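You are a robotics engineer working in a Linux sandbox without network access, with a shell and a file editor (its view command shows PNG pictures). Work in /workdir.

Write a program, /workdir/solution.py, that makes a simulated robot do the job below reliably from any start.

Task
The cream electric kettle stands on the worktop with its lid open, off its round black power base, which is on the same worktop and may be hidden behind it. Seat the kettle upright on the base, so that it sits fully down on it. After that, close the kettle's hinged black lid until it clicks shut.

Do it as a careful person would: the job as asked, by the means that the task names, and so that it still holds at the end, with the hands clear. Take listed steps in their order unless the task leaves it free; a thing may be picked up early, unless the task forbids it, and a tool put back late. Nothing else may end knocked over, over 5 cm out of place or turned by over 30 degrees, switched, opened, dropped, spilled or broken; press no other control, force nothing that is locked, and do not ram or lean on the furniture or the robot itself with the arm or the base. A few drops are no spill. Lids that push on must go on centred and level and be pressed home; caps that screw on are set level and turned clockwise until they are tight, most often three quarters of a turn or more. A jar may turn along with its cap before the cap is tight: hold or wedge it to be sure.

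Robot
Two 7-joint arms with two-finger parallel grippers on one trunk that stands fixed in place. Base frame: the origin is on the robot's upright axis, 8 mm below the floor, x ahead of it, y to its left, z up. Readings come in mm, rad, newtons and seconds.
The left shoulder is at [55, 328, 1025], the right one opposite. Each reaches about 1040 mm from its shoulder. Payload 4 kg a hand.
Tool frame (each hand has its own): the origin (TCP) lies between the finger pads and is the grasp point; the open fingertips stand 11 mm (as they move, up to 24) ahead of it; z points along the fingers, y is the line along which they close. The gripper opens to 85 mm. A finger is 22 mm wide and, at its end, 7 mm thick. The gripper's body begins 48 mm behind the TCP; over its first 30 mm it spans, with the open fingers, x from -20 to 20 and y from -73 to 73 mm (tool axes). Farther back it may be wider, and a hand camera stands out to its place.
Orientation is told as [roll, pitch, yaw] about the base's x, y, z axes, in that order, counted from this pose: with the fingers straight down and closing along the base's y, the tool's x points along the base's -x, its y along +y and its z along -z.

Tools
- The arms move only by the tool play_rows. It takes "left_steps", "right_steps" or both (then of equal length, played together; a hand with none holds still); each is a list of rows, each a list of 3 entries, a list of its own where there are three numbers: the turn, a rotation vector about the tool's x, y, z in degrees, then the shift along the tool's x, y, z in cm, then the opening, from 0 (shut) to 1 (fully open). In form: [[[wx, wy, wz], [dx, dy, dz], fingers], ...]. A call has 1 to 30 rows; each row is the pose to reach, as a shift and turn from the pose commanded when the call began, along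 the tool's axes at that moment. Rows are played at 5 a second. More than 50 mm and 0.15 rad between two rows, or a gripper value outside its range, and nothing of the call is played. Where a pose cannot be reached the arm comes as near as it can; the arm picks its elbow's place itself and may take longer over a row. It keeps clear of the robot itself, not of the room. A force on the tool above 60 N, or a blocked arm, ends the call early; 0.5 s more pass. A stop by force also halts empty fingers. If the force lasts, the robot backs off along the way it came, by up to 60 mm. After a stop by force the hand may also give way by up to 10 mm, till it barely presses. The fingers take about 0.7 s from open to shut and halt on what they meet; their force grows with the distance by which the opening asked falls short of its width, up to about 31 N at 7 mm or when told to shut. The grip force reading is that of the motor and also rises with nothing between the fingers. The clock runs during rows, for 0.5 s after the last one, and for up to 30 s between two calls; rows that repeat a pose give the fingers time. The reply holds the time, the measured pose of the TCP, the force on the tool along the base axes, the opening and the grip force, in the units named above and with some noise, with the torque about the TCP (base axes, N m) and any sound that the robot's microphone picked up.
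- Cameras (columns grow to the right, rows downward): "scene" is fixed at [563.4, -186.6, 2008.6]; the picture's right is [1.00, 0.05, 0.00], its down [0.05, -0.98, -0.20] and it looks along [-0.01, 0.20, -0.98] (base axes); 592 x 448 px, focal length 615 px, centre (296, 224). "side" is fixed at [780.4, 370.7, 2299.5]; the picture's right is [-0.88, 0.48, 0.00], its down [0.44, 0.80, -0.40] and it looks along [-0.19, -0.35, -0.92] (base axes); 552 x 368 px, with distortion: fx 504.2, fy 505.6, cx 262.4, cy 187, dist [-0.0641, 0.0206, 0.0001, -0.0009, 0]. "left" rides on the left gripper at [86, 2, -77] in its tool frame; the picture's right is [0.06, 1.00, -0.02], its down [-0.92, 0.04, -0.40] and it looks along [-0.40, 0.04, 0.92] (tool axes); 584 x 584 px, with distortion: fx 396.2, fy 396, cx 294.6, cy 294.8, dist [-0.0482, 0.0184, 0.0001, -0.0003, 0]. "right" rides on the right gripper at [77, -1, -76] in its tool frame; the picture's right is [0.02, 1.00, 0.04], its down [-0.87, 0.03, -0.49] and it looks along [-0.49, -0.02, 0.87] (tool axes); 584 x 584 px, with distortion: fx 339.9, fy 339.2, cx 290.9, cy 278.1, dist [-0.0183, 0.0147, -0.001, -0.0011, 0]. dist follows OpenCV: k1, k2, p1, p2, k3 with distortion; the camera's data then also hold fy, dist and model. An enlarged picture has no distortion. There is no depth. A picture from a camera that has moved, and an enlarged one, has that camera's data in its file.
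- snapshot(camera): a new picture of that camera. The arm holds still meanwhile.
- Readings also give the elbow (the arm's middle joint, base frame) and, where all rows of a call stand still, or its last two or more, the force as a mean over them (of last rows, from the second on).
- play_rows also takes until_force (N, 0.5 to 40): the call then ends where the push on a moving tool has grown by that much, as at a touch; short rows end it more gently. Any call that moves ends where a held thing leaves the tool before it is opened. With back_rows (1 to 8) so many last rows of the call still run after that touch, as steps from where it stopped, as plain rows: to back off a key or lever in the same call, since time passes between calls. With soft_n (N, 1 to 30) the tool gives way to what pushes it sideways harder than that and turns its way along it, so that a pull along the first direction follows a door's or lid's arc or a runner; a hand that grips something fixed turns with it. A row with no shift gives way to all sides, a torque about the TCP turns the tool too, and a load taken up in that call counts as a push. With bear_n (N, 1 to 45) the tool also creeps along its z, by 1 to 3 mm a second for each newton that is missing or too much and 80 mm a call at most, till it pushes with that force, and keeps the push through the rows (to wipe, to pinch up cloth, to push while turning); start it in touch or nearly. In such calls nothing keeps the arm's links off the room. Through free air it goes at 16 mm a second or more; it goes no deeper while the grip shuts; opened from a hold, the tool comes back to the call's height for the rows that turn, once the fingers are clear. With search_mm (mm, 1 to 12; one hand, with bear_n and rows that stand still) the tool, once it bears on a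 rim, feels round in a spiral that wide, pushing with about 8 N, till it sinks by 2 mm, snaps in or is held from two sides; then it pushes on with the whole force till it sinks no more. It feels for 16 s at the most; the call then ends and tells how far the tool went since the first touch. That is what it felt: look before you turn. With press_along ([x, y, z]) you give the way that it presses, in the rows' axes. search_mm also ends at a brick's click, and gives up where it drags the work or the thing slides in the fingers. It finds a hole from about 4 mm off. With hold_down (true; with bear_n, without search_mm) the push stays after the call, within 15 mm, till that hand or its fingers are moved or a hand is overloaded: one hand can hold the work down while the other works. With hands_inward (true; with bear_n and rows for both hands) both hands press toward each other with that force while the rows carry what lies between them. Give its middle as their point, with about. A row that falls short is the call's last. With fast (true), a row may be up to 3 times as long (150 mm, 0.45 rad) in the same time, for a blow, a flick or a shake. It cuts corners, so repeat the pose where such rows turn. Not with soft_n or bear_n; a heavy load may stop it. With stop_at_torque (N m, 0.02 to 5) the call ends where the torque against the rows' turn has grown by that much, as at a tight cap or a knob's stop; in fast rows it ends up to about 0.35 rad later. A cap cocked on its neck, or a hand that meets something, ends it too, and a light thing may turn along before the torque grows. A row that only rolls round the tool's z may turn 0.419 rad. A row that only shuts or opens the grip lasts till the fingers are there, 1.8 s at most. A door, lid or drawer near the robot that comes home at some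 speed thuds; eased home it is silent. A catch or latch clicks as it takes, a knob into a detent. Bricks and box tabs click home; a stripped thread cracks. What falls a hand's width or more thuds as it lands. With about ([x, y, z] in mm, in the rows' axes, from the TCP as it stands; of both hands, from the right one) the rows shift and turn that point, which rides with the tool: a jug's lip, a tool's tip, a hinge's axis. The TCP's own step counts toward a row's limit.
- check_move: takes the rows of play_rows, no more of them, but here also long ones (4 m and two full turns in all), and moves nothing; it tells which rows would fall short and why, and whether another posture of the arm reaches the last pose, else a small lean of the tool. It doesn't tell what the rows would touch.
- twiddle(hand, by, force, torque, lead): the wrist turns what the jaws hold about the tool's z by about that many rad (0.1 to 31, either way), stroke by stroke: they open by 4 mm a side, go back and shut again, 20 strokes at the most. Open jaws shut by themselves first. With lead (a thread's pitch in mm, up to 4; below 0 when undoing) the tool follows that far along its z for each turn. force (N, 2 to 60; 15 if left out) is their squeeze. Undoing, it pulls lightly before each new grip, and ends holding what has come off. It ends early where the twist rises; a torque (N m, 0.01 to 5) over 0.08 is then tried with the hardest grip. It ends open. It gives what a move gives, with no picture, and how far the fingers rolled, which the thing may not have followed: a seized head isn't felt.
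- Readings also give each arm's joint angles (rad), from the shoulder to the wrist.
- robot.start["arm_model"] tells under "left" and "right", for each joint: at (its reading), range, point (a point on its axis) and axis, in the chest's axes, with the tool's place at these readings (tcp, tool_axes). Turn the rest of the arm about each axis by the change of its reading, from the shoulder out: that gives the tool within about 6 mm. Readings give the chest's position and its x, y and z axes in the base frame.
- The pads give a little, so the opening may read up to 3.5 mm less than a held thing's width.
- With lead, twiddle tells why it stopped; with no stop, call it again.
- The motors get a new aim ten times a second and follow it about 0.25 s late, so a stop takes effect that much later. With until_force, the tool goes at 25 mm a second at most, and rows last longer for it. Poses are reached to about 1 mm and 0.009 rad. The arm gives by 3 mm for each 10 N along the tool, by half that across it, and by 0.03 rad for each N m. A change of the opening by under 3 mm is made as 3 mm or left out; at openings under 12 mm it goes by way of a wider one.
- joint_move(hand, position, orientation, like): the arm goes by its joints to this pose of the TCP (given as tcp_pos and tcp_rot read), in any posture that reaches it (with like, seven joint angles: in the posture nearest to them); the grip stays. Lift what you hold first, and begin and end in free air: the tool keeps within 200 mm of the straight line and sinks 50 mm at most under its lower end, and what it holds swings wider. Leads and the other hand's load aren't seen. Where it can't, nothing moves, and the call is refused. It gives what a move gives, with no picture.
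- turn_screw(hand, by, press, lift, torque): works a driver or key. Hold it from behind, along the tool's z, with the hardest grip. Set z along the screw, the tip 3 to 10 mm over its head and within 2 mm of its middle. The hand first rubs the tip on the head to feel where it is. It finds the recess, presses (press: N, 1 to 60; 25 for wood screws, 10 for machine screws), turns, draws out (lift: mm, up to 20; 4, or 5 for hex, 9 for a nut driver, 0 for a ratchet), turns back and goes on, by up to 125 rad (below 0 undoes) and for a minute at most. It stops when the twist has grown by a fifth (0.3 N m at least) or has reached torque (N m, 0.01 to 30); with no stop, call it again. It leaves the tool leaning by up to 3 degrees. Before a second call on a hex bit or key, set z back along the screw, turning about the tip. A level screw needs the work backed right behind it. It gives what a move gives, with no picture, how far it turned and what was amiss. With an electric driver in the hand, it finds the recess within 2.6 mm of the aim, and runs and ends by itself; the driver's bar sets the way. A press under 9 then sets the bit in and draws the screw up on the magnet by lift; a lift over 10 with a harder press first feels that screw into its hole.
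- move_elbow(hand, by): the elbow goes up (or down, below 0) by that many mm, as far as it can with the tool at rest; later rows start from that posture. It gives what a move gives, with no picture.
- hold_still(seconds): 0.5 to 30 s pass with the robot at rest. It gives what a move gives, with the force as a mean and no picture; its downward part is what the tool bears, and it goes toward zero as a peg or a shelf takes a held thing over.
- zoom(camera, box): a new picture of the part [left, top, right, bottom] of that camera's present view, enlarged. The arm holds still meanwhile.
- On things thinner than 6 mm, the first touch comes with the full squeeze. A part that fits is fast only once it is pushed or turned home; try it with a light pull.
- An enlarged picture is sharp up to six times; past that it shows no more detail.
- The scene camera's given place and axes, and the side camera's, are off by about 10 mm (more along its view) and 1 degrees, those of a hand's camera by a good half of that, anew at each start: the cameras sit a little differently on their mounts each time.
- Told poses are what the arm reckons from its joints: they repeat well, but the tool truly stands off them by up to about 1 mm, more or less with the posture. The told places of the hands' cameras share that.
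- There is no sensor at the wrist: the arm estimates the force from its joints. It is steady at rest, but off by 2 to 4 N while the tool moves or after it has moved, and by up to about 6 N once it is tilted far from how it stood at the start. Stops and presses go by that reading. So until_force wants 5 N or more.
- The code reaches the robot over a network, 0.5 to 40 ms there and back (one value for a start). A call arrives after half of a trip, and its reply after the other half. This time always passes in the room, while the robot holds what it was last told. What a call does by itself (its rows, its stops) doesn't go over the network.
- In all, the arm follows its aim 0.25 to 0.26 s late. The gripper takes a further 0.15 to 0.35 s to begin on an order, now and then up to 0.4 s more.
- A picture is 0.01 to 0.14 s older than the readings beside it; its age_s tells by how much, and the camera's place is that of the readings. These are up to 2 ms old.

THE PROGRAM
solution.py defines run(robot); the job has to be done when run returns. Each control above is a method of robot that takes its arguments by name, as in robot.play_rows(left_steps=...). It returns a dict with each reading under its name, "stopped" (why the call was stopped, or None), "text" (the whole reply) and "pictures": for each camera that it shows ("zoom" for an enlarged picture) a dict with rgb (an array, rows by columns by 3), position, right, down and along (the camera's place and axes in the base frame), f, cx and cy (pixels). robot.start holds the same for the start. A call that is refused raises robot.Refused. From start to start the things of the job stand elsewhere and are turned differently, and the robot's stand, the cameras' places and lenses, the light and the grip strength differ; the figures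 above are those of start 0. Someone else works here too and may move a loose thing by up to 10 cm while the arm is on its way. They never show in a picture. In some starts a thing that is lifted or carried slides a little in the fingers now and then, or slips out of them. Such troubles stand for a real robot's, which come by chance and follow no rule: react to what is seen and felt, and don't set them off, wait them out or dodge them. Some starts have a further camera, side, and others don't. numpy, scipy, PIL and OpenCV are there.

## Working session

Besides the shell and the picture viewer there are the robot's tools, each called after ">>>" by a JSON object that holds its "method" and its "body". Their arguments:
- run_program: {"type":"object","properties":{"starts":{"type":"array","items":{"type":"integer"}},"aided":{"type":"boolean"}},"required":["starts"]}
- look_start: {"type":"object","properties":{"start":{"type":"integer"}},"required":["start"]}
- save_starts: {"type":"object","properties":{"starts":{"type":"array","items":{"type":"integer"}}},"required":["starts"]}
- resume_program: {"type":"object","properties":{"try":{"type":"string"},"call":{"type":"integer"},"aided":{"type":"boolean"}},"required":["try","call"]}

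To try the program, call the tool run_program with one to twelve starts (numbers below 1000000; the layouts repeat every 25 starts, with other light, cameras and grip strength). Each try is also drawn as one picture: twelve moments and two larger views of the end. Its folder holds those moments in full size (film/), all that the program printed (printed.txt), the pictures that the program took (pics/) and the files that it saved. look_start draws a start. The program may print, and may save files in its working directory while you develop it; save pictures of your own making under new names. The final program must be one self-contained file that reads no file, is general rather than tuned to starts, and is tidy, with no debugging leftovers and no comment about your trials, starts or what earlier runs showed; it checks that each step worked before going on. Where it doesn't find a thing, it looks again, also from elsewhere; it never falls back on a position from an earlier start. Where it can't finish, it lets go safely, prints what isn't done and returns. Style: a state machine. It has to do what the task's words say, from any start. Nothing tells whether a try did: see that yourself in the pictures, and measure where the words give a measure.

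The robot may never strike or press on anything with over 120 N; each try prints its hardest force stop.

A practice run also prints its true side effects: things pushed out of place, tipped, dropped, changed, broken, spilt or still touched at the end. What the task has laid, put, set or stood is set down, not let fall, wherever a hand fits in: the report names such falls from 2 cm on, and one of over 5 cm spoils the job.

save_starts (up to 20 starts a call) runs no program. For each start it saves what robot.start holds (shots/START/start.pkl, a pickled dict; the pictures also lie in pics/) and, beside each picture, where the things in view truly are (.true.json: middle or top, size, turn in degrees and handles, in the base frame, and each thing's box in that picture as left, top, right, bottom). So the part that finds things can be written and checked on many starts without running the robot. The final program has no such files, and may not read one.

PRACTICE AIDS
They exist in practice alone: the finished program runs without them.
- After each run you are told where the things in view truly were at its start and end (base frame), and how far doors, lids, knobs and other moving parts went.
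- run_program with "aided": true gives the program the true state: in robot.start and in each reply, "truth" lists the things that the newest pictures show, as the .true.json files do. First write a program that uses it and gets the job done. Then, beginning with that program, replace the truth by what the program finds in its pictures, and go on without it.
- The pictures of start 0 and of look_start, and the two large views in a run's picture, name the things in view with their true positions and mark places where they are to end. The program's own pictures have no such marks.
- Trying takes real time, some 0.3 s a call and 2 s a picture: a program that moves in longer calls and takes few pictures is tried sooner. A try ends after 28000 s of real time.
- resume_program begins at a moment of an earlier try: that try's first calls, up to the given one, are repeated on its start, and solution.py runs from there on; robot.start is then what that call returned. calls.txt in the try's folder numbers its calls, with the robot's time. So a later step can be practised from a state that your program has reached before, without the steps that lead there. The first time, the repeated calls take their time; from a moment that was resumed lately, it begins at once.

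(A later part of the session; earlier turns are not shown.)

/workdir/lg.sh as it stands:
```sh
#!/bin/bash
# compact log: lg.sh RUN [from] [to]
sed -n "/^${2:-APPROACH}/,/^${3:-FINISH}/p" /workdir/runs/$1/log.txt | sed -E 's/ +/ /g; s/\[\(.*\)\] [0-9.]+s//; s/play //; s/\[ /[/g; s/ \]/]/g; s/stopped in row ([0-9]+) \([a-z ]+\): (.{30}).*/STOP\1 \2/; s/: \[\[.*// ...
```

```bash
cd /workdir && cat src/d_sight.py
```

```text
# ------------------------------------------------------------------- sight

USUAL_WORKTOP = 908.0  # 90 cm over the floor; the pictures give the true height
SEARCH_SPACE = [(430, 1090), (-300, 300), (0, 290)]
SEARCH_TILES = [(x, y) for x in (600, 900) for y in (-150, 150)]
TILE = 300.0
BEARINGS = 12
REACHES = (4, 4, 3, 3, 3), (12, 8, 5, 4, 3, 3)  # how far edges are sought in each round of two fits
STRONG_EDGE, WEAK_EDGE = 0.16, 0.035  # steps in light at dark pieces and at pale ones
STEPS = np.linspace(0, 2 * STRONG_EDGE, 256)
# How much a step of each size speaks for or against a pale outline, and a dark one.
VOTES = np.array([0.5 * (np.minimum(STEPS / (2 * WEAK_EDGE), 1) - 0.6), STEPS / STEPS[-1] - 0.35])
LEAST_POINTS, LEAST_SHARES = 20, np.array([0.45, 0.55, 0.4])  # of an outline that must meet an edge

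# A chord of the seat: the bearing and distance of its middle from the base's, and how plainly it shows.
Cord = namedtuple("Cord", "bearing distance plainness")
Fit = namedtuple("Fit", "layout learnt doubt borne_out score")
# Points on an outline: the corners that each lies between, its share of the way, its piece,
# the picture's direction from dark to light, and whether a dark piece lies on one side.
Outline = namedtuple("Outline", "ends share piece normal dark")


def chosen(outline, keep):
    return Outline(*[column[keep] for column in outline])


def spots(outline, corners):
    first, second = corners[outline.ends.T]
    return first + outline.share[:, None] * (second - first)


def nudge(change):
    """The pose that a shift and a rotation vector make."""
    pose = np.eye(4)
    pose[:3, :3], pose[:3, 3] = Rotation.from_rotvec(np.radians(change[3:])).as_matrix(), change[:3]
    return pose


def camera_pose(picture):
    pose = frame(picture["position"])
    axes = np.column_stack([picture["right"], picture["down"], picture["along"]])
    pose[:3, :3] = Rotation.from_matrix(axes).as_matrix()
    return pose


class View:
    """One enlarged picture, and what it says about outlines."""

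    def __init__(self, camera, picture, error, robot_balls, middle):
        self.camera, self.told = camera, camera_pose(picture)
        self.pose = self.told @ nudge(error)
        self.focal, self.centre = picture["f"], np.array([picture["cx"], picture["cy"]]) - 0.5
        self.scale = self.focal / np.linalg.norm(middle - self.pose[:3, 3])
        grey = cv2.GaussianBlur(np.mean(picture["rgb"], axis=2, dtype=np.float32), (0, 0), 0.8)
        self.light = np.sqrt((grey + 4) / np.float32(np.percentile(grey, 85) + 4))
        self.size = np.array(grey.shape[::-1])
        self.clear = self.past(robot_balls)
        self.edges = self.edge_maps()

    def project(self, points):
        local = (points - self.pose[:3, 3]) @ self.pose[:3, :3]
        depth = np.maximum(local[..., 2], 1.0)
        return self.centre + self.focal * local[..., :2] / depth[..., None], depth

    def rays(self, pixels):
        return np.insert((pixels - self.centre) / self.focal, 2, 1.0, axis=-1) @ self.pose[:3, :3].T

    def cells(self, pixels):
        """Rows and columns of pixels; those outside the picture go to its rim."""
        whole = np.clip(np.rint(pixels), 0, self.size - 1).astype(int)
        return whole[..., 1], whole[..., 0]

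    def past(self, balls):
        """A mask of the pixels that look past all these balls, less the picture's rim."""
        grid = np.stack(np.meshgrid(*[np.arange(1.5, n, 4) for n in self.size]), axis=-1)
        toward, radius = balls[:, :3] - self.pose[:3, 3], balls[:, 3] + 3
        grazing = np.sum(toward ** 2, axis=1) - radius ** 2
        hidden = np.any(unit(self.rays(grid)) @ toward[grazing > 0].T > np.sqrt(grazing[grazing > 0]), axis=-1)
        clear = cv2.resize(np.uint8(~hidden), tuple(self.size.tolist()), interpolation=cv2.INTER_NEAREST)
        return np.pad(clear[4:-4, 4:-4], 4)

    def edge_maps(self):
        """For each bearing and pixel, the greatest step in light near it, as an index of STEPS."""
        light = cv2.GaussianBlur(self.light, (0, 0), 1.0)
        slopes = [cv2.Sobel(light, cv2.CV_32F, *order, scale=0.5) for order in ((1, 0), (0, 1))]
        step, bearing = cv2.cartToPolar(*slopes)
        step = cv2.convertScaleAbs(step, alpha=1 / STEPS[1])
        width = 2 * int(np.clip(round(4 * self.scale), 1, 8)) + 1
        disc = cv2.getStructuringElement(cv2.MORPH_ELLIPSE, (width, width))
        return np.array([cv2.blur(cv2.dilate(step * (np.cos(bearing - turn) > 0.92), disc), (3, 3))
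                         for turn in np.arange(BEARINGS, dtype=np.float32) * 2 * np.pi / BEARINGS])

    def streaks(self):
        """A mask of the pixels on or beside something as thin as a cord."""
        grey = np.uint8(np.minimum(250 * self.light, 255))
        fine, coarse = cv2.GaussianBlur(grey, (0, 0), 0.8 * self.scale), cv2.medianBlur(grey, int(12 * self.scale) | 1)
        return cv2.dilate(cv2.absdiff(fine, coarse), np.ones((int(4 * self.scale) + 1,) * 2)) > 5

    def outline(self, shapes, layout, owners, spacing):
        """Points where these things should show an edge, as far as they do not hide each other."""
        corners = shapes.placed(layout)
        pixels, depth = self.project(corners)
        ends, shares = [np.empty((0, 2), int)], [np.empty(0)]
        for piece in np.flatnonzero(np.isin(shapes.owner, owners) & (shapes.shade != VAGUE)):
            own = np.flatnonzero(shapes.piece == piece)
            if depth[own].min() > 20:
                hull = own[cv2.convexHull(np.float32(pixels[own]), returnPoints=False).ravel()]
                sides = np.column_stack([hull, np.roll(hull, -1)])
                lengths = np.linalg.norm(pixels[sides[:, 1]] - pixels[hull], axis=1) * depth[hull] / self.focal
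                run = np.append(0, np.cumsum(lengths))
                marks = np.interp(np.arange(spacing / 2, run[-1] - 0.01, spacing), run, np.arange(len(run)))
                ends.append(sides[marks.astype(int)])
                shares.append(marks % 1)
        ends = np.vstack(ends)
        outward = unit(pixels[ends[:, 1]] - pixels[ends[:, 0]])[:, ::-1] * (1, -1)
        line = Outline(ends, np.concatenate(shares), shapes.piece[ends[:, 0]], outward, None)
        at, far = self.project(spots(line, corners))
        beside = self.rays(at + outward * (1.5 * self.focal / far)[:, None])
        piece, hit = shapes.first_hit(layout, owners, self.pose[:3, 3], beside)
        inner, outer = shapes.shade[line.piece], np.where(np.isfinite(hit), shapes.shade[piece], PALE)
        line = line._replace(normal=outward * outer[:, None], dark=inner != outer)
        return chosen(line, (hit > far - 2) & (outer != VAGUE) & (np.maximum(inner, outer) == PALE))

    def support(self, line, points):
        """How well the picture bears out an outline, for each set of places of its points."""
        bearing = np.rint(np.arctan2(line.normal[:, 1], line.normal[:, 0]) / (2 * np.pi) * BEARINGS).astype(int)
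        rows, columns = self.cells(self.project(points)[0])
        either_way = bearing, np.where(line.dark, bearing, bearing + BEARINGS // 2)
        step = np.maximum(*[self.edges[way % BEARINGS, rows, columns] for way in either_way])
        return np.sum(VOTES[line.dark.astype(int), step] * self.clear[rows, columns], axis=-1)

    def nearest_edges(self, line, points, reach):
        """The pixel of the edge within reach of each point, and whether there is one."""
        at, far = self.project(points)
        across = line.normal * (self.focal / far)[:, None]
        marks = np.arange(-reach - 2, reach + 2.1, 0.5)
        light = 0
        for aside in (-1.2, 0, 1.2):
            path = (at + aside * across[:, ::-1] * (1, -1))[:, None] + marks[:, None] * across[:, None]
            light = light + map_coordinates(self.light, [path[..., 1], path[..., 0]], order=1, mode="nearest") / 3
        step = gaussian_filter1d(light, 1.2, axis=1, order=1, mode="nearest") * 7
        step = np.where(line.dark[:, None], step / STRONG_EDGE, np.abs(step) / WEAK_EDGE)
        before, here, after = step[:, 3:-5], step[:, 4:-4], step[:, 5:-3]
        peaks = (here >= before) & (here > after) & (here > 0.5)
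        worth = peaks * np.minimum(here, 3.0) * (1 - 0.6 * (marks[4:-4] / reach) ** 2)
        best = np.arange(len(at)), worth.argmax(axis=1)
        fine = (after - before)[best] / np.maximum(2 * (2 * here - before - after)[best], 1e-6)
        found = peaks[best]
        return at + (found * (marks[4:-4][best[1]] + 0.5 * fine))[:, None] * across, found


class Sight:
    """Keeps track of kettle, lid and base, and learns each camera's error as it goes."""

    def __init__(self, robot, arms):
        self.robot, self.arms, self.shapes = robot, arms, Shapes()
        self.cameras = dict(robot.start["pictures"])
        self.mounts = {arm.side: (arm, np.linalg.inv(arm.pose) @ camera_pose(self.cameras[arm.side]))
                       for arm in arms}
        spread = [[3.5] * 3 + [0.4] * 3 if camera in self.mounts else [8, 8, 14] + [0.8] * 3
                  for camera in self.cameras]
        drift = [[0.5] * 3 + [0.05] * 3 if camera in self.mounts else [0.1] * 3 + [0.01] * 3
                 for camera in self.cameras]
        # What is learnt: the worktop's height, then six numbers for each camera.
        self.learnt = np.append(USUAL_WORKTOP, np.zeros(6 * len(self.cameras)))
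        self.doubt = np.diag(np.append(25.0, spread) ** 2)
        self.drift = np.diag(np.append(0.1, drift) ** 2)
        self.layout = self.first = self.last_views = self.cord = None

    def error(self, learnt, camera):
        return learnt[1:].reshape(-1, 6)[list(self.cameras).index(camera)]

    def correct(self, views, learnt):
        for view in views:
            view.pose = view.told @ nudge(self.error(learnt, view.camera))

    def views(self, region):
        """An enlarged picture of these points from each camera that faces them."""
        balls, views = np.vstack([arm.balls() for arm in self.arms]), []
        for camera, picture in self.cameras.items():
            arm, mount = self.mounts.get(camera, (None, None))
            local = apply(np.linalg.inv(arm.pose @ mount if arm else camera_pose(picture)), region)
            pixels = picture["f"] * local[:, :2] / np.maximum(local[:, 2:], 1.0) + (picture["cx"], picture["cy"])
            low, high = np.clip([pixels.min(axis=0) - 12, pixels.max(axis=0) + 12], 0, picture["rgb"].shape[1::-1])
            if np.all(high - low > 30) and local[:, 2].max() > 0:
                shot = self.robot.zoom(camera=camera, box=[int(edge) for edge in (*low, *high)])
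                views.append(View(camera, shot["pictures"]["zoom"], self.error(self.learnt, camera),
                                  balls, region.mean(axis=0)))
        return views

    def sweep(self, views, guesses, owners):
        """Slide each guess over its tile; give the best, its shift, and each view's own further shift."""
        marks = np.arange(-TILE / 2 - 18, TILE / 2 + 19, 8)
        shifts = np.stack(np.meshgrid(marks, marks, 0.0), axis=-1)
        slack = 3 if self.layout is None else 1
        best = (-np.inf,)
        for guess in guesses:
            corners, sheets = self.shapes.placed(guess), []
            for view in views:
                line = view.outline(self.shapes, guess, owners, 14.0)
                sheets.append(view.support(line, spots(line, corners) + shifts))
            total = sum(maximum_filter(sheet, 2 * slack + 1) + 0.1 * sheet for sheet in sheets)
            if total.max() > best[0]:
                best = total.max(), guess, shifts.reshape(-1, 3)[total.argmax()], sheets
        _, guess, shift, sheets = best
        further = shifts.reshape(-1, 3) - shift
        near = np.abs(further).max(axis=1) <= 8 * slack + 1
        return guess, shift, [further[near][sheet.ravel()[near].argmax()] for sheet in sheets]

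    def search(self, views, expected, lid):
        """A rough layout from no knowledge but that the things are in front of the robot."""
        height = self.learnt[0]
        guesses = [Layout(np.zeros(3), frame((x, y, height), yaw), lid)
                   for x, y in SEARCH_TILES for yaw in range(0, 360, 12)]
        layout, shift, kettle_shifts = self.sweep(views, guesses + [expected] * bool(expected), (KETTLE, LID))
        layout = layout._replace(kettle=shifted(layout.kettle, shift))
        guesses = [layout._replace(base=np.array([x, y, height])) for x, y in SEARCH_TILES]
        layout, shift, base_shifts = self.sweep(views, guesses, (BASE,))
        return layout._replace(base=layout.base + shift), np.stack([base_shifts, kettle_shifts, kettle_shifts], 1)

    def jiggle(self, views, guess):
        """Shift and tilt the kettle to where the pictures bear it out best."""
        choices = np.array(list(itertools.product((0, -1, 1), repeat=6))) * np.repeat([1, 0.5], 3)
        for stride in (10, 7, 7, 4, 4, 2):
            middle = guess.kettle @ frame((30, 0, 140))
            moves = middle @ np.array([nudge(stride * choice) for choice in choices]) @ np.linalg.inv(middle)
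            corners, total = self.shapes.placed(guess), 0
            for view in views:
                line = view.outline(self.shapes, guess, (KETTLE, LID), 10.0)
                points = spots(line, corners) @ moves[:, :3, :3].transpose(0, 2, 1) + moves[:, None, :3, 3]
                total = total + view.support(line, points)
            guess = guess._replace(kettle=moves[np.argmax(total)] @ guess.kettle)
        return guess

    def lid_support(self, views, layout):
        corners, total, count = self.shapes.placed(layout), 0, 1
        for view in views:
            line = view.outline(self.shapes, layout, (KETTLE, LID), 6.0)
            line = chosen(line, self.shapes.owner[line.piece] == LID)
            total, count = total + view.support(line, spots(line, corners)), count + len(line.piece)
        return total / count

    def match(self, view, layout, reach, shifts=np.zeros((3, 3))):
        """The outline points that a view shows, the edge found for each, and whether one was."""
        line = view.outline(self.shapes, layout, (BASE, KETTLE, LID), 4.0)
        points = spots(line, self.shapes.placed(layout)) + shifts[self.shapes.owner[line.piece]]
        shown = view.clear[view.cells(view.project(points)[0])] > 0
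        line = chosen(line, shown)
        return (line, *view.nearest_edges(line, points[shown], reach))

    def misses(self, views, matches, layout):
        """How far each outline point lies from its edge."""
        corners, misses = self.shapes.placed(layout), []
        for view, (line, edge, _) in zip(views, matches):
            at, far = view.project(spots(line, corners))
            misses.append(np.sum((at - edge) * line.normal, axis=1) * far / view.focal)
        return np.concatenate(misses)

    def fit(self, views, guess, standing, shifts, reaches):
        """Fit the things, the worktop's height and the cameras' errors to the edges."""
        def unpack(state):
            self.correct(views, state[9:])
            kettle = guess.kettle @ nudge(state[2:8])
            if standing:
                kettle = frame((*kettle[:2, 3], state[9]), angles(kettle)[0])
            return Layout(np.append(guess.base[:2] + state[:2], state[9]), kettle, guess.lid + state[8])

        state = prior = np.append(np.zeros(9), self.learnt)
        firmness = np.linalg.inv(block_diag(np.diag([20.0 ** 2] * 8 + [4.0 ** 2]), self.doubt + self.drift))
        shifts = np.zeros((len(views), 3, 3)) if shifts is None else shifts
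        for reach in reaches:
            layout = unpack(state)
            matches = [self.match(view, layout, reach, shift) for view, shift in zip(views, shifts)]
            shifts = np.zeros_like(shifts)
            trust = np.concatenate([found * np.where(line.dark, 0.4, 0.05) for line, _, found in matches])
            miss = self.misses(views, matches, layout)
            slopes = np.array([(self.misses(views, matches, unpack(state + change)) - miss) / 0.01
                               for change in 0.01 * np.eye(len(state))])
            weight = trust
            for _ in range(6):
                normal = (slopes * weight) @ slopes.T + firmness
                change = np.linalg.solve(normal, firmness @ (prior - state) - (slopes * weight) @ miss)
                weight = trust / (1 + ((miss + change @ slopes) / (0.25 * reach)) ** 2)
            state = state + change
        layout = unpack(state)
        close = (trust > 0) & (np.abs(self.misses(views, matches, layout)) < 1.5)
        owner = np.concatenate([np.where(line.dark, self.shapes.owner[line.piece], -1) for line, _, _ in matches])
        counts = np.array([(close[owner == thing].sum(), np.sum(owner == thing)) for thing in (BASE, KETTLE, LID)])
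        borne_out = counts[:, 0] >= np.maximum(LEAST_POINTS, LEAST_SHARES * counts[:, 1])
        return Fit(layout, state[9:], np.linalg.inv(normal)[9:, 9:], borne_out, np.sum(counts @ (1, -0.5)))

    def settle(self, views, guess, standing, shifts=None):
        """Refine a guess, and keep it if the pictures bear out every thing."""
        def best_fit(lid):
            fits = [self.fit(views, guess._replace(lid=lid), standing, shifts, reaches) for reaches in REACHES]
            return max(fits, key=lambda fit: fit.score)

        # The dark mouth looks much like a lid that is down, so the upright lid is tried first.
        fit = best_fit(LID_OPEN)
        if not fit.borne_out[LID]:
            fit = best_fit(max(np.arange(LID_RESTING, LID_OPEN + 6, 6),
                               key=lambda angle: self.lid_support(views, fit.layout._replace(lid=angle))))
        if fit.borne_out.all():
            self.layout, self.learnt, self.doubt = fit[:3]
            self.first, self.last_views = self.first or fit.layout, views
        return fit.borne_out.all()

    def look(self, expected, standing):
        """Find the things where they are expected or else anywhere; tell whether they were found."""
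        if expected:
            corners = self.shapes.placed(expected._replace(lid=LID_OPEN))
            views = self.views(np.vstack([corners + shift for shift in 25 * np.vstack([np.eye(3), -np.eye(3)])]))
            if views and self.settle(views, self.jiggle(views, expected), standing):
                return True
        views = self.views(np.array(list(itertools.product(*SEARCH_SPACE))) + self.learnt[0] * UP)
        for lid in (LID_OPEN, LID_RESTING) if views else ():
            guess, shifts = self.search(views, expected, lid)
            if self.layout:
                guess, shifts = self.jiggle(views, guess), None
            if self.settle(views, guess, standing, shifts):
                return True
            self.correct(views, self.learnt)
        return False

    def likeliest_cord(self, views):
        """The line across the seat on which these views agree best that a cord lies there."""
        self.correct(views, self.learnt)
        base, bearings, distances = self.layout.base, np.arange(0, 360, 4), np.arange(0, 67, 3)
        chords = np.stack(np.meshgrid(distances, np.arange(-64, 65, 8), np.arange(22, 47, 5), indexing="ij"), -1)
        points = np.array([apply(frame(base, bearing), chords) for bearing in bearings])
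        shown, streaked = 1.0, 0.0
        for view in views:
            eye, cells = view.pose[:3, 3], view.cells(view.project(points)[0])
            behind = eye + (points - eye) * (base[2] + SEAT_HEIGHT - eye[2]) / (points - eye)[..., 2:]
            clear = (view.clear & view.past(kettle_balls(self.layout)))[cells]
            clear = clear * (np.linalg.norm((behind - base)[..., :2], axis=-1) < 70)
            shown, streaked = shown + clear, streaked + clear * view.streaks()[cells]
        inside = np.linalg.norm(chords[:, :, 0, :2], axis=-1) < 70
        plainness = np.sum((streaked / shown).max(axis=-1) * inside, axis=-1) / (inside.sum(axis=-1) + 6)
        turn, out = np.unravel_index(plainness.argmax(), plainness.shape)
        return Cord(bearings[turn], distances[out], plainness.max())
```

```bash
cd /workdir && cat src/e_plan.py; cat mk.sh; cat dev/trace.py; cat dev/crop.py
```

```text
# ---------------------------------------------------------------- planning

HOOK_OPENING, LOOSE_OPENING = 50.0, 39.0
STANDOFF = 100.0
FIRST_LIFT, TURN_LIFT, CARRY_LIFT = 12.0, 15.0, RIM_HEIGHT + 13.0
RUN_IN = 90.0
CORD_BERTH = 88.0  # from the kettle's axis to a cord that its foot must miss
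SHOULDER_STRENGTH = 36.3  # N m
# Poses of the left hand (place, yaw, pitch, roll) that overlook the worktop; it waits in the first.
LOOKOUTS = [((430, 270, 1290), -42, 20, 0), ((430, 320, 1220), -60, 24, 70),
            ((400, 210, 1260), -22, 27, -70), ((470, 210, 1400), -38, 35, 0)]

# Angles between fingers and bar at which the hand fits, and how well each holds.
HOOKS = {70: 38, 82: 35, 94: 27, 104: 20, 110: 8}
# The kettle's weight would cock the jaws on the bar, so they are shut already cocked by as much.
COCKED = frame(TOP_BAR, pitch=11) @ frame(-TOP_BAR)

# A way to move the kettle: the hand's pose in its frame, where it ends, the elbow's swing there,
# whether that is on the base, and a cord that is in the way.
Move = namedtuple("Move", "worth arm grip goal swing onto_base cord", defaults=(None, 0, False, None))


def lookout(arm, number=0):
    place, yaw, pitch, roll = LOOKOUTS[number]
    return frame(np.multiply(place, (1, arm.sign, 1)), yaw * arm.sign, pitch, roll * arm.sign)


def hook(offset):
    """The hand on the handle's top bar, in the kettle's frame, jaws closing vertically.

    At offset 0 the fingers would point along the bar; the camera is on the outer side.
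    """
    bar = TOP_BAR + (0.3 * max(0.0, abs(offset) - 90), 0, 0)
    return frame(bar, 180 + offset, 0, -90 * np.sign(offset)) @ frame((-5, 0, 0))


def entry(kettle, move):
    """The hand's pose in the handle before it is cocked."""
    return kettle @ np.linalg.inv(COCKED) @ move.grip


def arrival(move):
    """Where the kettle comes down: at the goal, or beside a cord that lies across it."""
    if move.cord is None:
        return move.goal
    return shifted(move.goal, apply(frame(yaw=move.cord.bearing), (move.cord.distance - CORD_BERTH, 0, 0)))


def gate(move):
    """Where the kettle has ended its turn and the elbow swings aside; its arrival, if it need not."""
    toward = unit((move.goal[:3, 3] - move.arm.shoulder) * (1, 1, 0))
    return shifted(arrival(move), -RUN_IN * toward * bool(move.swing))


def backed(pose, by):
    return pose @ frame((-by, 0, 0))


def upright(pose, height):
    return frame((*pose[:2, 3], height), angles(pose)[0])


def droop(kettle):
    """How far the lowest point of the kettle's foot lies under its middle."""
    return -TOE[0] * np.sin(np.radians(lean(kettle)))


def ball_gap(a, b):
    return np.min(np.linalg.norm(a[:, None, :3] - b[:, :3], axis=2) - a[:, 3:] - b[:, 3])


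class Planner:
    """Chooses grips and ways that the arms can manage without meeting anything."""

    def __init__(self, arms, sight):
        self.arms, self.sight = arms, sight
        self.waiting = {arm: arm.balls(arm.posture(lookout(arm))) for arm in arms}

    def solids(self):
        """Boxes to keep out of: all but the lane in which kettle and base were found."""
        far, top = np.inf, self.sight.learnt[0]
        if self.sight.layout is None:
            return [((520, -far, -far), (far, far, top + 360))]
        kettle, base = self.sight.first.kettle[:3, 3], self.sight.first.base
        back = max(base[0] + 100, self.sight.layout.base[0] + 100, kettle[0] + 350)
        return [((420, -far, -far), (base[0] - 190, far, top + 40)),
                ((420, -far, -far), (far, far, top - 20)),
                ((590, -far, -far), (far, min(kettle[1] - 185, base[1] - 150), top + 360)),
                ((base[0] - 20, base[1] + 150, -far), (far, far, top + 190)),
                ((back, -far, -far), (far, far, far))]

    def room(self, arm, joints, layout):
        """The least gap from an arm in this posture to the solids, the other arm and the layout's kettle."""
        balls = arm.balls(joints)
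        others = [waiting for other, waiting in self.waiting.items() if other is not arm]
        gaps = [np.linalg.norm(balls[:, :3] - np.clip(balls[:, :3], low, high), axis=1) - balls[:, 3]
                for low, high in self.solids()]
        return min(np.min(gaps), ball_gap(balls, np.vstack(others + ([kettle_balls(layout)] if layout else []))))

    def ease(self, arm, poses, swing=0.0, layout=None):
        """How easily an arm holds all these poses, up to 40; not above 0 where it cannot."""
        least = min(40.0, *[arm.spare_reach(pose) - 6.0 for pose in poses])
        for pose in poses:
            joints = arm.posture(pose, swing) if least > 0 else None
            if joints is None:
                return 0.0
            play = np.minimum(joints - arm.range[:, 0], arm.range[:, 1] - joints)[[0, 1, 4, 5, 6]].min()
            least = min(least, 200 * (play - 0.1), 200 * (-joints[5] - 0.1), 2 * self.room(arm, joints, layout))
        return least

    def leg(self, arm, a, b, gap):
        """Hops from a to b that keep that gap, or None."""
        count = steps(a, b, 150, 35)
        hops, before = [], arm.joints if a is arm.aim else arm.posture(a)
        for share in np.arange(1, count + 1) / count:
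            pose = between(a, b, share)
            joints = arm.posture(pose)
            if joints is None or any(self.room(arm, posture, self.sight.layout) < gap
                                     for posture in np.linspace(before, joints, 8)[1:]):
                return None
            hops.append((pose, joints))
            before = joints
        return hops

    def route(self, arm, goal):
        """Hops that take an empty hand to the goal."""
        def exits(pose):
            return [[], [backed(pose, 100)], [shifted(pose, 120 * UP)], [shifted(backed(pose, 100), 220 * UP)],
                    [shifted(pose, (-60, 90 * arm.sign, 110)), shifted(pose, (-200, 190 * arm.sign, 170))]]

        joints = arm.posture(goal)
        if joints is None:
            raise Setback("the %s arm cannot reach its goal" % arm.side)
        gap = min(28.0, *[self.room(arm, posture, self.sight.layout) for posture in (arm.joints, joints)]) - 3
        ways = [[arm.aim] + out + middle + into[::-1] + [goal]
                for out, middle, into in itertools.product(exits(arm.aim), ([], [lookout(arm)]), exits(goal))]
        for way in sorted(ways, key=lambda way: sum(apart(a, b)[0] + 30 for a, b in zip(way, way[1:]))):
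            legs = list(itertools.takewhile(bool, (self.leg(arm, a, b, gap) for a, b in zip(way, way[1:]))))
            if len(legs) == len(way) - 1:
                return sum(legs, [])
        raise Setback("the %s arm has no free way" % arm.side)

    def spare_strength(self, move, kettle, swing):
        joints = move.arm.posture(kettle @ move.grip, swing)
        return 0.0 if joints is None else SHOULDER_STRENGTH - move.arm.shoulder_torque(joints, kettle[:3, 3])

    def handling(self, move, kettle):
        """The move, worth no more than taking or leaving the kettle there with its grip is easy."""
        inside = entry(kettle, move)
        way_in = self.ease(move.arm, [inside, backed(inside, STANDOFF)], move.swing)
        cocking = self.ease(move.arm, [kettle @ move.grip], move.swing)
        if kettle is not move.goal:
            cocking = max(cocking, 5.0)  # at a pinch the kettle can be taken with the jaws level
        return move._replace(worth=min(move.worth, way_in, cocking))

    def landings(self, hold):
        """Ways for this hold to end on the base; neither handle nor switch may point at the wall."""
        found = []
        for yaw in range(105, 241, 9):
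            goal = frame(self.sight.layout.base + SEAT_HEIGHT * UP, yaw)
            # Far out, the shoulder bears the kettle only with the elbow swung aside.
            for swing in (0, 30, -30, 45, -45, 60, -60):
                move = self.handling(hold._replace(goal=goal, swing=swing, onto_base=True, cord=self.sight.cord), goal)
                if move.worth <= 0 or self.ease(move.arm, [arrival(move) @ move.grip], swing) <= 0:
                    continue
                strength = 22 * min(self.spare_strength(move, place, swing) for place in (goal, arrival(move)))
                liking = 1 - abs(yaw - 180) / 700 - abs(swing) / 400
                found.append(move._replace(worth=min(move.worth, strength) * liking))
                if strength > 40:
                    break
        return [move for move in found if move.worth > 0]

    def best(self, start, moves):
        """The most worthy of these moves whose whole way from start is free, or None."""
        for move in sorted(moves, key=lambda move: -move.worth):
            way = [between(start, gate(move), share) @ move.grip for share in np.linspace(0.2, 1, 6)]
            if (move.worth > 0 and self.ease(move.arm, way) > 0 and self.spare_strength(move, gate(move), 0) > 0
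                    and all(self.ease(move.arm, way[-1:], share * move.swing) > 0 for share in (0.5, 0.75, 1))):
                return move
        return None

    def seating(self, start, holds, landings):
        picks = [self.handling(hold, start).worth for hold in holds]
        return self.best(start, [move._replace(worth=min(pick, move.worth) + 0.1 * max(pick, move.worth))
                                 for pick, moves in zip(picks, landings) if pick > 0 for move in moves])

    def next_move(self):
        """Onto the base if that is easy, else a turn on the worktop that makes it so."""
        start = self.sight.layout.kettle
        holds = [Move(worth, arm, COCKED @ hook(side * offset))
                 for arm in self.arms for offset, worth in HOOKS.items() for side in (1, -1)]
        landings = [self.landings(hold) for hold in holds]
        options = [self.seating(start, holds, landings)]
        if options[0] is None or options[0].worth < 15:
            picks = [self.handling(hold, start) for hold in holds]
            for yaw in range(75, 226, 15):
                turned = frame(self.turning_place(), yaw)
                turn = self.best(start, [self.handling(pick._replace(goal=turned), turned)
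                                         for pick in picks if pick.worth > 0])
                after = turn and self.seating(turned, holds, landings)
                if after:
                    options.append(turn._replace(worth=0.5 * min(turn.worth, after.worth) + 0.1 * after.worth))
        if not any(options):
            raise Setback("handle or base is out of reach")
        return max(filter(None, options), key=lambda move: move.worth)

    def turning_place(self):
        """Where the kettle stood at first, unless the base has come too near."""
        base, kettle, _ = self.sight.layout
        free = np.linalg.norm(self.sight.first.kettle[:3, 3] - base) > 215
        return upright(self.sight.first.kettle if free else kettle, base[2])[:3, 3]

    def stroke(self, strokes):
        """The arm and the stroke (a free hand pose and one on the lid) that suit each other best."""
        def worth(option):
            arm, (start, end) = option
            ease = min(self.ease(arm, [start], layout=self.sight.layout), self.ease(arm, [end]), 30.0)
            distance, turn = apart(arm.aim, start)
            return ease / (1 + distance / 2000 + turn / 1000)

        best = max(itertools.product(self.arms, strokes), key=worth)
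        if worth(best) <= 0:
            raise Setback("the lid is out of reach")
        return best


#!/bin/bash
# mk.sh [trace|crutch]
cd /workdir; cat src/a_head.py src/b_shape.py src/c_arm.py src/d_sight.py src/e_plan.py src/f_job.py > solution.py
[ "$1" = trace ] && cat dev/trace.py >> solution.py
[ "$1" = crutch ] && sed 's/^CRUTCH=False/CRUTCH=True/' dev/trace.py >> solution.py
python3 -c "import ast;ast.parse(open('solution.py').read())"; wc -l solution.py


# ---- development tracing
import pickle, time
np.set_printoptions(precision=1,suppress=True,linewidth=200)
CRUTCH=False
import builtins
def print(*a):
    with open('log.txt','a') as f: builtins.print(*a,file=f)
    if str(a[0]).startswith(('Setback','The ','Not ','  PLAN')): builtins.print(*a)
def _tl(tr,old):
    base,ket,lid=old if old else (None,None,None); T={x['name']:x for x in tr}
    if 'kettle' in T:
        x=T['kettle'];a=np.radians(x['yaw']); ket=frame(np.array([x['centre'][0],x['centre'][1],x['foot_top_z'][0] if x['tilt']==0 else x['centre'][2]-98])-31.5*np.array([np.cos(a),np.sin(a),0]),x['yaw']); _tl.tilt=x['tilt']
    if 'kettle lid' in T: lid=T['kettle lid']['now']
    for x in tr:
        if x['name']=='kettle base': _tl.byaw=x['yaw']; base=np.array(x['top'])-16.6*UP if 'top' in x else np.array(x['centre'])-12*UP
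    return Layout(base,ket,lid)
class _Robot:
    def __init__(s,r): s.r=r; s.start=r.start; s.Refused=r.Refused; s.shots=[]; s.T=None
    def __getattr__(s,n):
        def call(**k):
            try: L=getattr(s.r,n)(**k)
            except s.Refused as e: print('    REFUSED',n,e); raise
            if n=='zoom':
                s.shots.append((k['camera'],L['pictures']['zoom'],L.get('truth')))
                if 'truth' in L: s.T=_tl(L['truth'],s.T)
            else:
                h=k.get('hand') or ('left' if 'left_steps' in k else 'right')
                if n=='play_rows' or L['stopped'] or L.get('heard'): print('   ',n[:4],h,L['t'],L[h+'_tcp_pos'],'F',L[h+'_wrist_force'],'w',L[h+'_grip_width'],L[h+'_grip_force'],np.array(L[h+'_joint angles']),L['stopped'] or '',L.get('heard',''),'OOR' if 'out of reach' in L['text'] else '', L['text'].split('chest axes')[-1].split('\n',1)[-1] if 'bear_n' in k else '')
            return L
        return call
_views,_look,_fit,_run,_next=Sight.views,Sight.look,Sight.fit,run,Planner.next_move
def views(s,region):
    s.robot.shots=[]; v=_views(s,region); s.rec.append(dict(shots=s.robot.shots,middle=region.mean(0))); return v
def look(s,expected=None,standing=False):
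    s.rec=[]; t=time.process_time(); ok=_look(s,expected,standing); T=s.robot.T; n=s.n=getattr(s,'n',-1)+1
    pickle.dump(dict(rec=s.rec,balls=np.vstack([a.balls() for a in s.arms]),expected=expected and tuple(expected),standing=standing,truth=T and tuple(T)),open('look%02d.pkl'%n,'wb'))
    if ok: s.quality=[q for l,q in s.Q if l is s.layout][0]
    L=s.layout if ok else s.last[2]; txt='  look %d %s x%d %s %.1fs'%(n,ok,len(s.rec),s.quality,time.process_time()-t)
    if T:
        txt+=' ERR base %s ket %s yaw %.1f lean %.1f/%s lid %.1f/%.1f'%(L.base-T.base,L.kettle[:3,3]-T.kettle[:3,3],wrap(angles(L.kettle)[0]-angles(T.kettle)[0]),lean(L.kettle),_tl.tilt,L.lid,T.lid)
        txt+=' byaw %s %s'%(_tl.byaw,T.base[:2])
        if CRUTCH: s.layout=T; s.first=s.first or T; ok=True
    else: txt+=' base %s ket %s yaw %.1f lean %.1f lid %.1f'%(L.base,L.kettle[:3,3],angles(L.kettle)[0],lean(L.kettle),L.lid)
    print(txt); return ok
_match=Sight.match
def match(s,*a):
    m=_match(s,*a); s.ms.append(m); return m
def fit(s,views,*a):
    s.ms=[]; f=_fit(s,views,*a); M=s.ms[-len(views):]; s.last=(views,M,f.layout); s.Q=getattr(s,'Q',[])[-8:]
    close=np.concatenate([m[2] for m in M])&(abs(s.misses(views,M,f.layout))<1.5); o=np.concatenate([np.where(m[0].dark,s.shapes.owner[m[0].piece],-1) for m in M])
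    s.quality=[(int(close[o==k].sum()),int((o==k).sum())) for k in range(3)]; s.Q.append((f.layout,s.quality)); s.last=(0,0,f.layout); return f
Sight.match,Sight.fit=match,fit
def next_move(s,*a):
    t=time.process_time(); m=_next(s,*a); print('  PLAN %.1f'%m.worth,m.arm.side,'offset %.0f'%wrap(angles(m.grip)[0]-180),'from',s.sight.layout.kettle[:3,3],'%.0f'%angles(s.sight.layout.kettle)[0],'to',m.goal[:3,3],'%.0f'%angles(m.goal)[0],'swing',m.swing,'%.1fs'%(time.process_time()-t)); return m
Sight.views,Sight.look,Planner.next_move=views,look,next_move
_cord=Sight.likeliest_cord
def cord(s,v):
    c=_cord(s,v); print('  PLAN cord %d %d %.2f'%c); return c
Sight.likeliest_cord=cord
def _state(name):
    f=getattr(Job,name)
    def g(s): print(name.upper()); return f(s)
    g.__name__=name; setattr(Job,name,g)
for _n in 'unfold survey clear_cord approach grasp lift carry lower release tip_lid press_lid finish recover give_up'.split(): _state(_n)
def run(robot):
    pickle.dump({k:v for k,v in robot.start.items()},open('start.pkl','wb')); _run(_Robot(robot))
# crop.py RUN cams n1 n2 ... : crops round the base
import pickle,cv2,numpy as np,sys
run=sys.argv[1]; cams=sys.argv[2].split(','); ims=[]
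for n in map(int,sys.argv[3:]):
    d=pickle.load(open('/workdir/runs/%s/look%02d.pkl'%(run,n),'rb')); b=(d['truth'] or d['expected'])[0]+(30,30,30)
    for c,p,_ in d['rec'][0]['shots']:
        if c not in cams: continue
        l=(b-p['position'])@np.column_stack([p['right'],p['down'],p['along']]); u=p['f']*l[:2]/l[2]+(p['cx'],p['cy']); s=1.05/(p['f']/l[2])
        im=cv2.warpAffine(np.uint8(255*(p['rgb']/255.)**0.5),np.array([[s,0,180-s*u[0]],[0,s,180-s*u[1]]]),(360,360),flags=cv2.INTER_CUBIC)[:,:,::-1].copy()
        cv2.putText(im,'%d %s'%(n,c),(4,16),0,0.5,(0,255,255),1); ims.append(im)
while len(ims)%4: ims.append(ims[0]*0)
cv2.imwrite('/workdir/pics/m.png',np.vstack([np.hstack(ims[i:i+4]) for i in range(0,len(ims),4)]))
```

```bash
cd /workdir && ls runs | tail -20; ls runs/021_start15; W=220 ./lg.sh 021_start15 | tail -80
```

```text
018_start27
018_start30
018_start33
018_start36
019_start30
019_start36
020_start14
020_start15
020_start16
020_start17
020_start18
020_start19
020_start20
020_start21
020_start22
020_start23
020_start24
021_start15
021_start17
021_start18
calls.txt
film
film.png
log.txt
look00.pkl
look01.pkl
look02.pkl
look03.pkl
look04.pkl
look05.pkl
look06.pkl
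look07.pkl
look08.pkl
look09.pkl
look10.pkl
look11.pkl
look12.pkl
look13.pkl
look14.pkl
look15.pkl
look16.pkl
look17.pkl
look18.pkl
look19.pkl
look20.pkl
look21.pkl
look22.pkl
look23.pkl
look24.pkl
look25.pkl
look26.pkl
look27.pkl
look28.pkl
pics
printed.txt
solution.py
start.pkl
APPROACH
 PLAN 17.1 left offset 94 from [654.3 2.8 904.9] 13 to [654.8 -1.6 904.9] 90 swing 0 2.4s
 left 104.7 [399.9, 209.9, 1260.0] F [1.2, 0.3, -3.2] w 50.4 0.0 [0.2 -0.6 0. 2.1 2.8 -0.6 2.3] 
 look 3 True x1  ERR base [1.4 1.6 -0.1] ket [0.9 0.8 -0.1] yaw 0.1 lean 0.0/0 lid 81.6/82.0 byaw 89.0 [896. -47.]
 look 4 True x1  ERR base [1.3 1.5 -0.] ket [1. 0.8 -0.] yaw 0.1 lean 0.0/0 lid 81.7/82.0 byaw 89.0 [896. -47.]
GRASP
 left 148.0 [725.7, 70.3, 1084.7] F [-0.5, 1.6, -3.7] w 50.4 0.0 [-0.1 0.9 -0. 1.3 1.4 -1.4 -2.4] 
 look 5 True x1  ERR base [1.2 1.5 -0.] ket [0.8 0.8 -0.] yaw 0.0 lean 0.0/0 lid 81.8/82.0 byaw 89.0 [896. -47.]
 left 151.2 [738.7, 27.3, 1084.5] F [1.4, 2.5, -4.1] w 50.4 0.2 [-0. 0.9 -0.1 1.3 1.4 -1.3 -2.5] 
 look 6 True x1  ERR base [1.3 1.4 -0.] ket [0.8 0.8 -0.] yaw 0.1 lean 0.0/0 lid 81.9/82.0 byaw 89.0 [896. -47.]
 left 153.6 [738.7, 27.8, 1084.6] F [1.4, 2.6, -4.2] w 39.3 0.1 [-0. 0.9 -0.1 1.3 1.4 -1.3 -2.5] 
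 left 155.3 [738.6, 27.7, 1084.1] F [2.0, 0.3, -1.4] w 39.3 0.1 [-0. 0.9 -0.1 1.3 1.4 -1.3 -2.7] 
 left 157.6 [738.2, 27.6, 1082.9] F [2.6, 0.0, -5.6] w 28.9 32.8 [-0. 0.9 -0.1 1.3 1.4 -1.3 -2.6] 
LIFT
 left 159.6 [738.4, 27.8, 1095.7] F [1.3, 2.0, -11.1] w 28.9 32.9 [-0. 0.9 -0.1 1.3 1.4 -1.3 -2.7] 
 look 7 True x1  ERR base [1.3 1.4 -0.1] ket [-0.9 0.7 0.6] yaw 0.1 lean 0.9/1 lid 81.5/81.9 byaw 89.0 [896. -47.]
 left 163.1 [703.4, 72.1, 1098.0] F [1.7, 2.9, -10.3] w 27.9 32.2 [0.2 0.6 -0.1 2. 0.5 -1. -1.9] 
 look 8 True x1  ERR base [1.3 1.3 -0.] ket [-1.2 -1.1 2.7] yaw 0.1 lean 2.3/2 lid 80.7/81.8 byaw 89.0 [896. -47.]
 left 166.8 [648.9, 86.2, 1098.7] F [0.9, -0.7, -9.9] w 27.6 32.9 [0.8 0.6 0.1 2. -0.9 -1.2 -1.3] 
 look 9 True x1  ERR base [1.3 1.4 -0.] ket [1.9 -0.5 0.3] yaw 0.1 lean 0.7/1 lid 82.5/81.8 byaw 89.0 [896. -47.]
LOWER
 left 169.2 [648.6, 87.4, 1083.9] F [0.8, 2.3, -5.0] w 27.6 32.9 [0.8 0.6 0.1 2. -0.9 -1.2 -1.3] 
 look 10 True x1  ERR base [1.1 1.4 -0.] ket [1.3 0.7 -0.2] yaw 0.1 lean 0.3/1 lid 82.2/81.8 byaw 89.0 [896. -47.]
RELEASE
 left 171.8 [648.7, 87.4, 1083.9] F [1.3, 1.6, -0.4] w 38.7 0.0 [0.8 0.6 0.1 2. -0.9 -1.2 -1.3] 
 left 173.1 [650.4, 87.4, 1085.1] F [3.4, 1.4, -0.4] w 38.7 0.0 [0.8 0.6 0.1 2.1 -0.9 -1.2 -1.3] 
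 left 174.7 [650.3, 87.4, 1085.3] F [2.9, 2.5, -0.8] w 50.1 0.0 [0.8 0.6 0.1 2.1 -0.9 -1.2 -1.3] 
 left 179.4 [550.2, 79.7, 1085.2] F [4.0, 1.6, 0.0] w 50.1 0.1 [1. 0.6 0. 2.2 -1.1 -1.4 -1.3] 
 look 11 True x1  ERR base [1.2 1.4 -0.] ket [1.3 1.6 0.4] yaw 0.1 lean 0.2/0 lid 82.2/82.0 byaw 89.0 [896. -47.]
APPROACH
 PLAN 35.9 right offset 70 from [655.3 -1.9 905.4] 90 to [897.2 -45.6 921.2] 123 swing -30 2.1s
 right 183.3 [429.9, -270.3, 1290.3] F [0.9, -1.4, -0.2] w 50.4 0.1 [-0.7 -0.3 0. 1.9 1.9 -1.4 -1.5] 
 look 12 True x1  ERR base [1.2 1.2 -0.3] ket [1.1 1.7 0.5] yaw 0.1 lean 0.2/0 lid 82.3/82.0 byaw 179.0 [896. -47.]
 look 13 True x1  ERR base [1.2 1.2 -0.3] ket [1. 1.6 0.4] yaw 0.0 lean 0.2/0 lid 82.3/82.0 byaw 179.0 [896. -47.]
 look 14 True x1  ERR base [1.3 1.1 0.1] ket [1.2 1.6 0.4] yaw 0.0 lean 0.2/0 lid 82.3/82.0 byaw 89.0 [896. -47.]
GRASP
 right 229.9 [608.2, 100.6, 1085.5] F [0.3, 3.8, 3.6] w 50.1 0.0 [1.1 0.9 0. 1.3 -1.5 -1.5 2.5] 
 look 15 True x1  ERR base [1.3 1.2 0.] ket [1.2 1.8 0.2] yaw 0.0 lean 0.4/0 lid 82.9/82.0 byaw 89.0 [896. -47.]
 right 232.9 [650.5, 86.2, 1085.6] F [0.7, 3.1, 2.8] w 50.1 0.0 [1.1 1. 0. 1.2 -1.5 -1.4 2.5] 
 look 16 True x1  ERR base [1.3 1.2 0.] ket [1.2 1.7 0.5] yaw 0.1 lean 0.3/0 lid 82.7/82.0 byaw 89.0 [896. -47.]
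 right 235.1 [650.4, 86.1, 1085.1] F [0.9, 3.3, 3.3] w 39.3 0.0 [1.1 1. 0. 1.2 -1.5 -1.4 2.5] 
 right 236.8 [650.2, 85.7, 1084.6] F [0.3, 3.9, 3.0] w 39.3 0.1 [1.1 1. 0.1 1.2 -1.5 -1.4 2.6] 
 right 239.3 [650.3, 86.3, 1084.1] F [0.0, 5.0, 2.4] w 29.2 33.0 [1.1 1. 0.1 1.2 -1.5 -1.4 2.6] 
LIFT
 right 240.8 [650.7, 86.9, 1097.6] F [2.9, 4.8, -7.4] w 28.9 33.0 [1.1 1. 0.1 1.2 -1.5 -1.4 2.7] 
 look 17 True x1  ERR base [1.2 1.3 -0.] ket [0.6 -2.2 1.8] yaw -0.2 lean 1.6/2 lid 82.2/81.8 byaw 89.0 [896. -47.]
 right 242.9 [650.5, 81.6, 1119.8] F [0.8, 4.1, -7.0] w 28.9 32.9 [1.1 0.9 0.1 1.2 -1.5 -1.4 2.7] 
 look 18 True x1  ERR base [1.3 1.4 -0.] ket [1. -0.1 0.9] yaw -0.2 lean 0.4/1 lid 82.6/81.8 byaw 89.0 [896. -47.]
 right 246.5 [720.0, 15.1, 1120.1] F [1.2, 2.9, -6.2] w 27.9 32.5 [0.9 0.7 0.1 1.6 -1. -1.1 2.3] 
 look 19 True x1  ERR base [1.4 1.5 -0.] ket [0.6 -2.6 1.5] yaw -0.4 lean 1.6/2 lid 82.2/81.8 byaw 89.0 [896. -47.]
 right 250.1 [791.1, -56.9, 1120.3] F [0.9, 2.3, -9.0] w 27.6 33.2 [0.5 0.7 0.1 1.7 -0.2 -0.9 1.8] 
 look 20 True x1  ERR base [1.3 1.6 0.] ket [2.5 0.9 1.6] yaw 0.3 lean 1.0/2 lid 82.7/81.8 byaw 89.0 [896. -47.]
 right 257.6 [876.3, -28.3, 1119.7] F [-0.2, 1.8, -9.5] w 27.6 33.0 [0.8 0.9 0.7 1.4 -0.1 -0.6 1.2] 
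 look 21 True x1  ERR base [1.3 1.5 0.] ket [0.6 0.4 1.] yaw -0.5 lean 0.2/0 lid 83.2/81.8 byaw 89.0 [896. -47.]
CLEAR_CORD
 right 259.8 [869.6, -18.6, 1104.5] F [2.3, 1.6, -7.5] w 27.6 32.7 [0.8 1. 0.7 1.4 -0.2 -0.7 1.3] 
 look 22 True x1  ERR base [1.1 1.5 0.1] ket [4. -4.6 2.5] yaw 0.0 lean 3.4/4 lid 82.0/81.8 byaw 89.0 [896. -47.]
 right 262.4 [861.7, -6.5, 1104.2] F [0.5, 1.9, -8.9] w 27.6 32.4 [0.8 1. 0.7 1.4 -0.2 -0.7 1.3] 
 look 23 True x1  ERR base [1.1 1.5 0.1] ket [4.3 -4.3 2.9] yaw -0.2 lean 3.8/4 lid 82.2/81.9 byaw 89.0 [896. -47.]
 right 265.0 [855.3, 6.0, 1103.9] F [1.1, -0.7, -8.7] w 26.8 33.6 [0.9 1. 0.8 1.4 -0.2 -0.7 1.3] 
 look 24 True x1  ERR base [1.8 1. 0.1] ket [5.8 -5.9 3.3] yaw -0.5 lean 4.9/6 lid 82.7/81.9 byaw 88.0 [896. -45.]
 right 267.6 [851.3, 16.3, 1104.3] F [3.1, 1.6, -8.0] w 26.0 33.3 [0.9 1. 0.7 1.4 -0.2 -0.7 1.3] 
 look 25 True x1  ERR base [1.4 1.4 0.1] ket [7. -7.2 3.7] yaw 0.1 lean 5.5/6 lid 82.7/81.9 byaw 86.0 [897. -43.]
 right 270.1 [847.8, 24.2, 1104.2] F [2.5, 1.0, -8.3] w 26.0 33.1 [0.9 0.9 0.7 1.4 -0.2 -0.6 1.3] 
 look 26 True x1  ERR base [1.7 0.6 0.1] ket [4.7 -5.1 1.9] yaw -0.5 lean 3.6/4 lid 82.6/81.9 byaw 81.0 [889. -29.]
 right 272.6 [841.0, 37.8, 1104.7] F [1.2, -0.1, -8.1] w 26.0 32.7 [0.9 0.9 0.7 1.4 -0.2 -0.6 1.3] 
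 look 27 True x1  ERR base [1.2 1.3 0.2] ket [4.3 -5.3 1.6] yaw -0.1 lean 3.4/4 lid 83.0/81.9 byaw 75.0 [880. -14.]
Setback in clear_cord: the cord does not give way
GIVE_UP
 right 274.4 [846.4, 29.0, 1122.2] F [1.6, 0.8, -9.8] w 26.0 32.6 [0.9 0.9 0.7 1.4 -0.2 -0.6 1.3] 
 right 280.7 [611.8, 72.5, 1121.8] F [2.6, 1.0, -7.8] w 25.6 32.8 [1.5 0.7 0.9 2. -0.6 -0.8 1.5] click, click 
 right 283.4 [612.4, 72.2, 1086.3] F [2.8, 1.7, 1.8] w 25.6 32.6 [1.4 0.8 0.8 2. -0.6 -0.8 1.4] 
 right 285.9 [612.4, 73.2, 1085.6] F [0.9, -0.3, 0.9] w 39.3 0.0 [1.4 0.8 0.8 2. -0.6 -0.8 1.4] 
 right 287.1 [613.7, 70.8, 1084.2] F [2.3, 1.7, 1.4] w 39.3 0.0 [1.5 0.8 0.9 2. -0.7 -0.8 1.4] 
 right 288.7 [614.4, 69.9, 1084.3] F [1.9, 1.5, 1.5] w 50.1 0.1 [1.5 0.8 0.8 2. -0.7 -0.8 1.4] 
 right 294.2 [516.7, 47.5, 1083.6] F [1.2, 2.3, -1.1] w 50.1 0.0 [1.7 0.7 0.9 2.2 -0.8 -0.9 1.5] 
 look 28 True x2  ERR base [1.5 0.6 0.1] ket [1.3 1. 0.4] yaw 0.1 lean 0.3/0 lid 82.0/81.9 byaw 61.0 [875. 17.]
Not done: the kettle is not seated on its base.
Not done: the lid has not clicked shut.
```

```bash
cd /workdir && export OMP_NUM_THREADS=1; python3 dev/crop.py 021_start15 side,scene,left,right 2 22 25 27; cat lg.sh; ls shots | head -50
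```

```text
#!/bin/bash
# compact log: lg.sh RUN [from] [to]
sed -n "/^${2:-APPROACH}/,/^${3:-FINISH}/p" /workdir/runs/$1/log.txt | sed -E 's/ +/ /g; s/\[\(.*\)\] [0-9.]+s//; s/play //; s/\[ /[/g; s/ \]/]/g; s/stopped in row ([0-9]+) \([a-z ]+\): (.{30}).*/STOP\1 \2/; s/: \[\[.*//' | grep -v '^CARRY$' | cut -c1-${W:-170}
0
1
10
11
12
13
2
3
4
5
6
7
8
9
```

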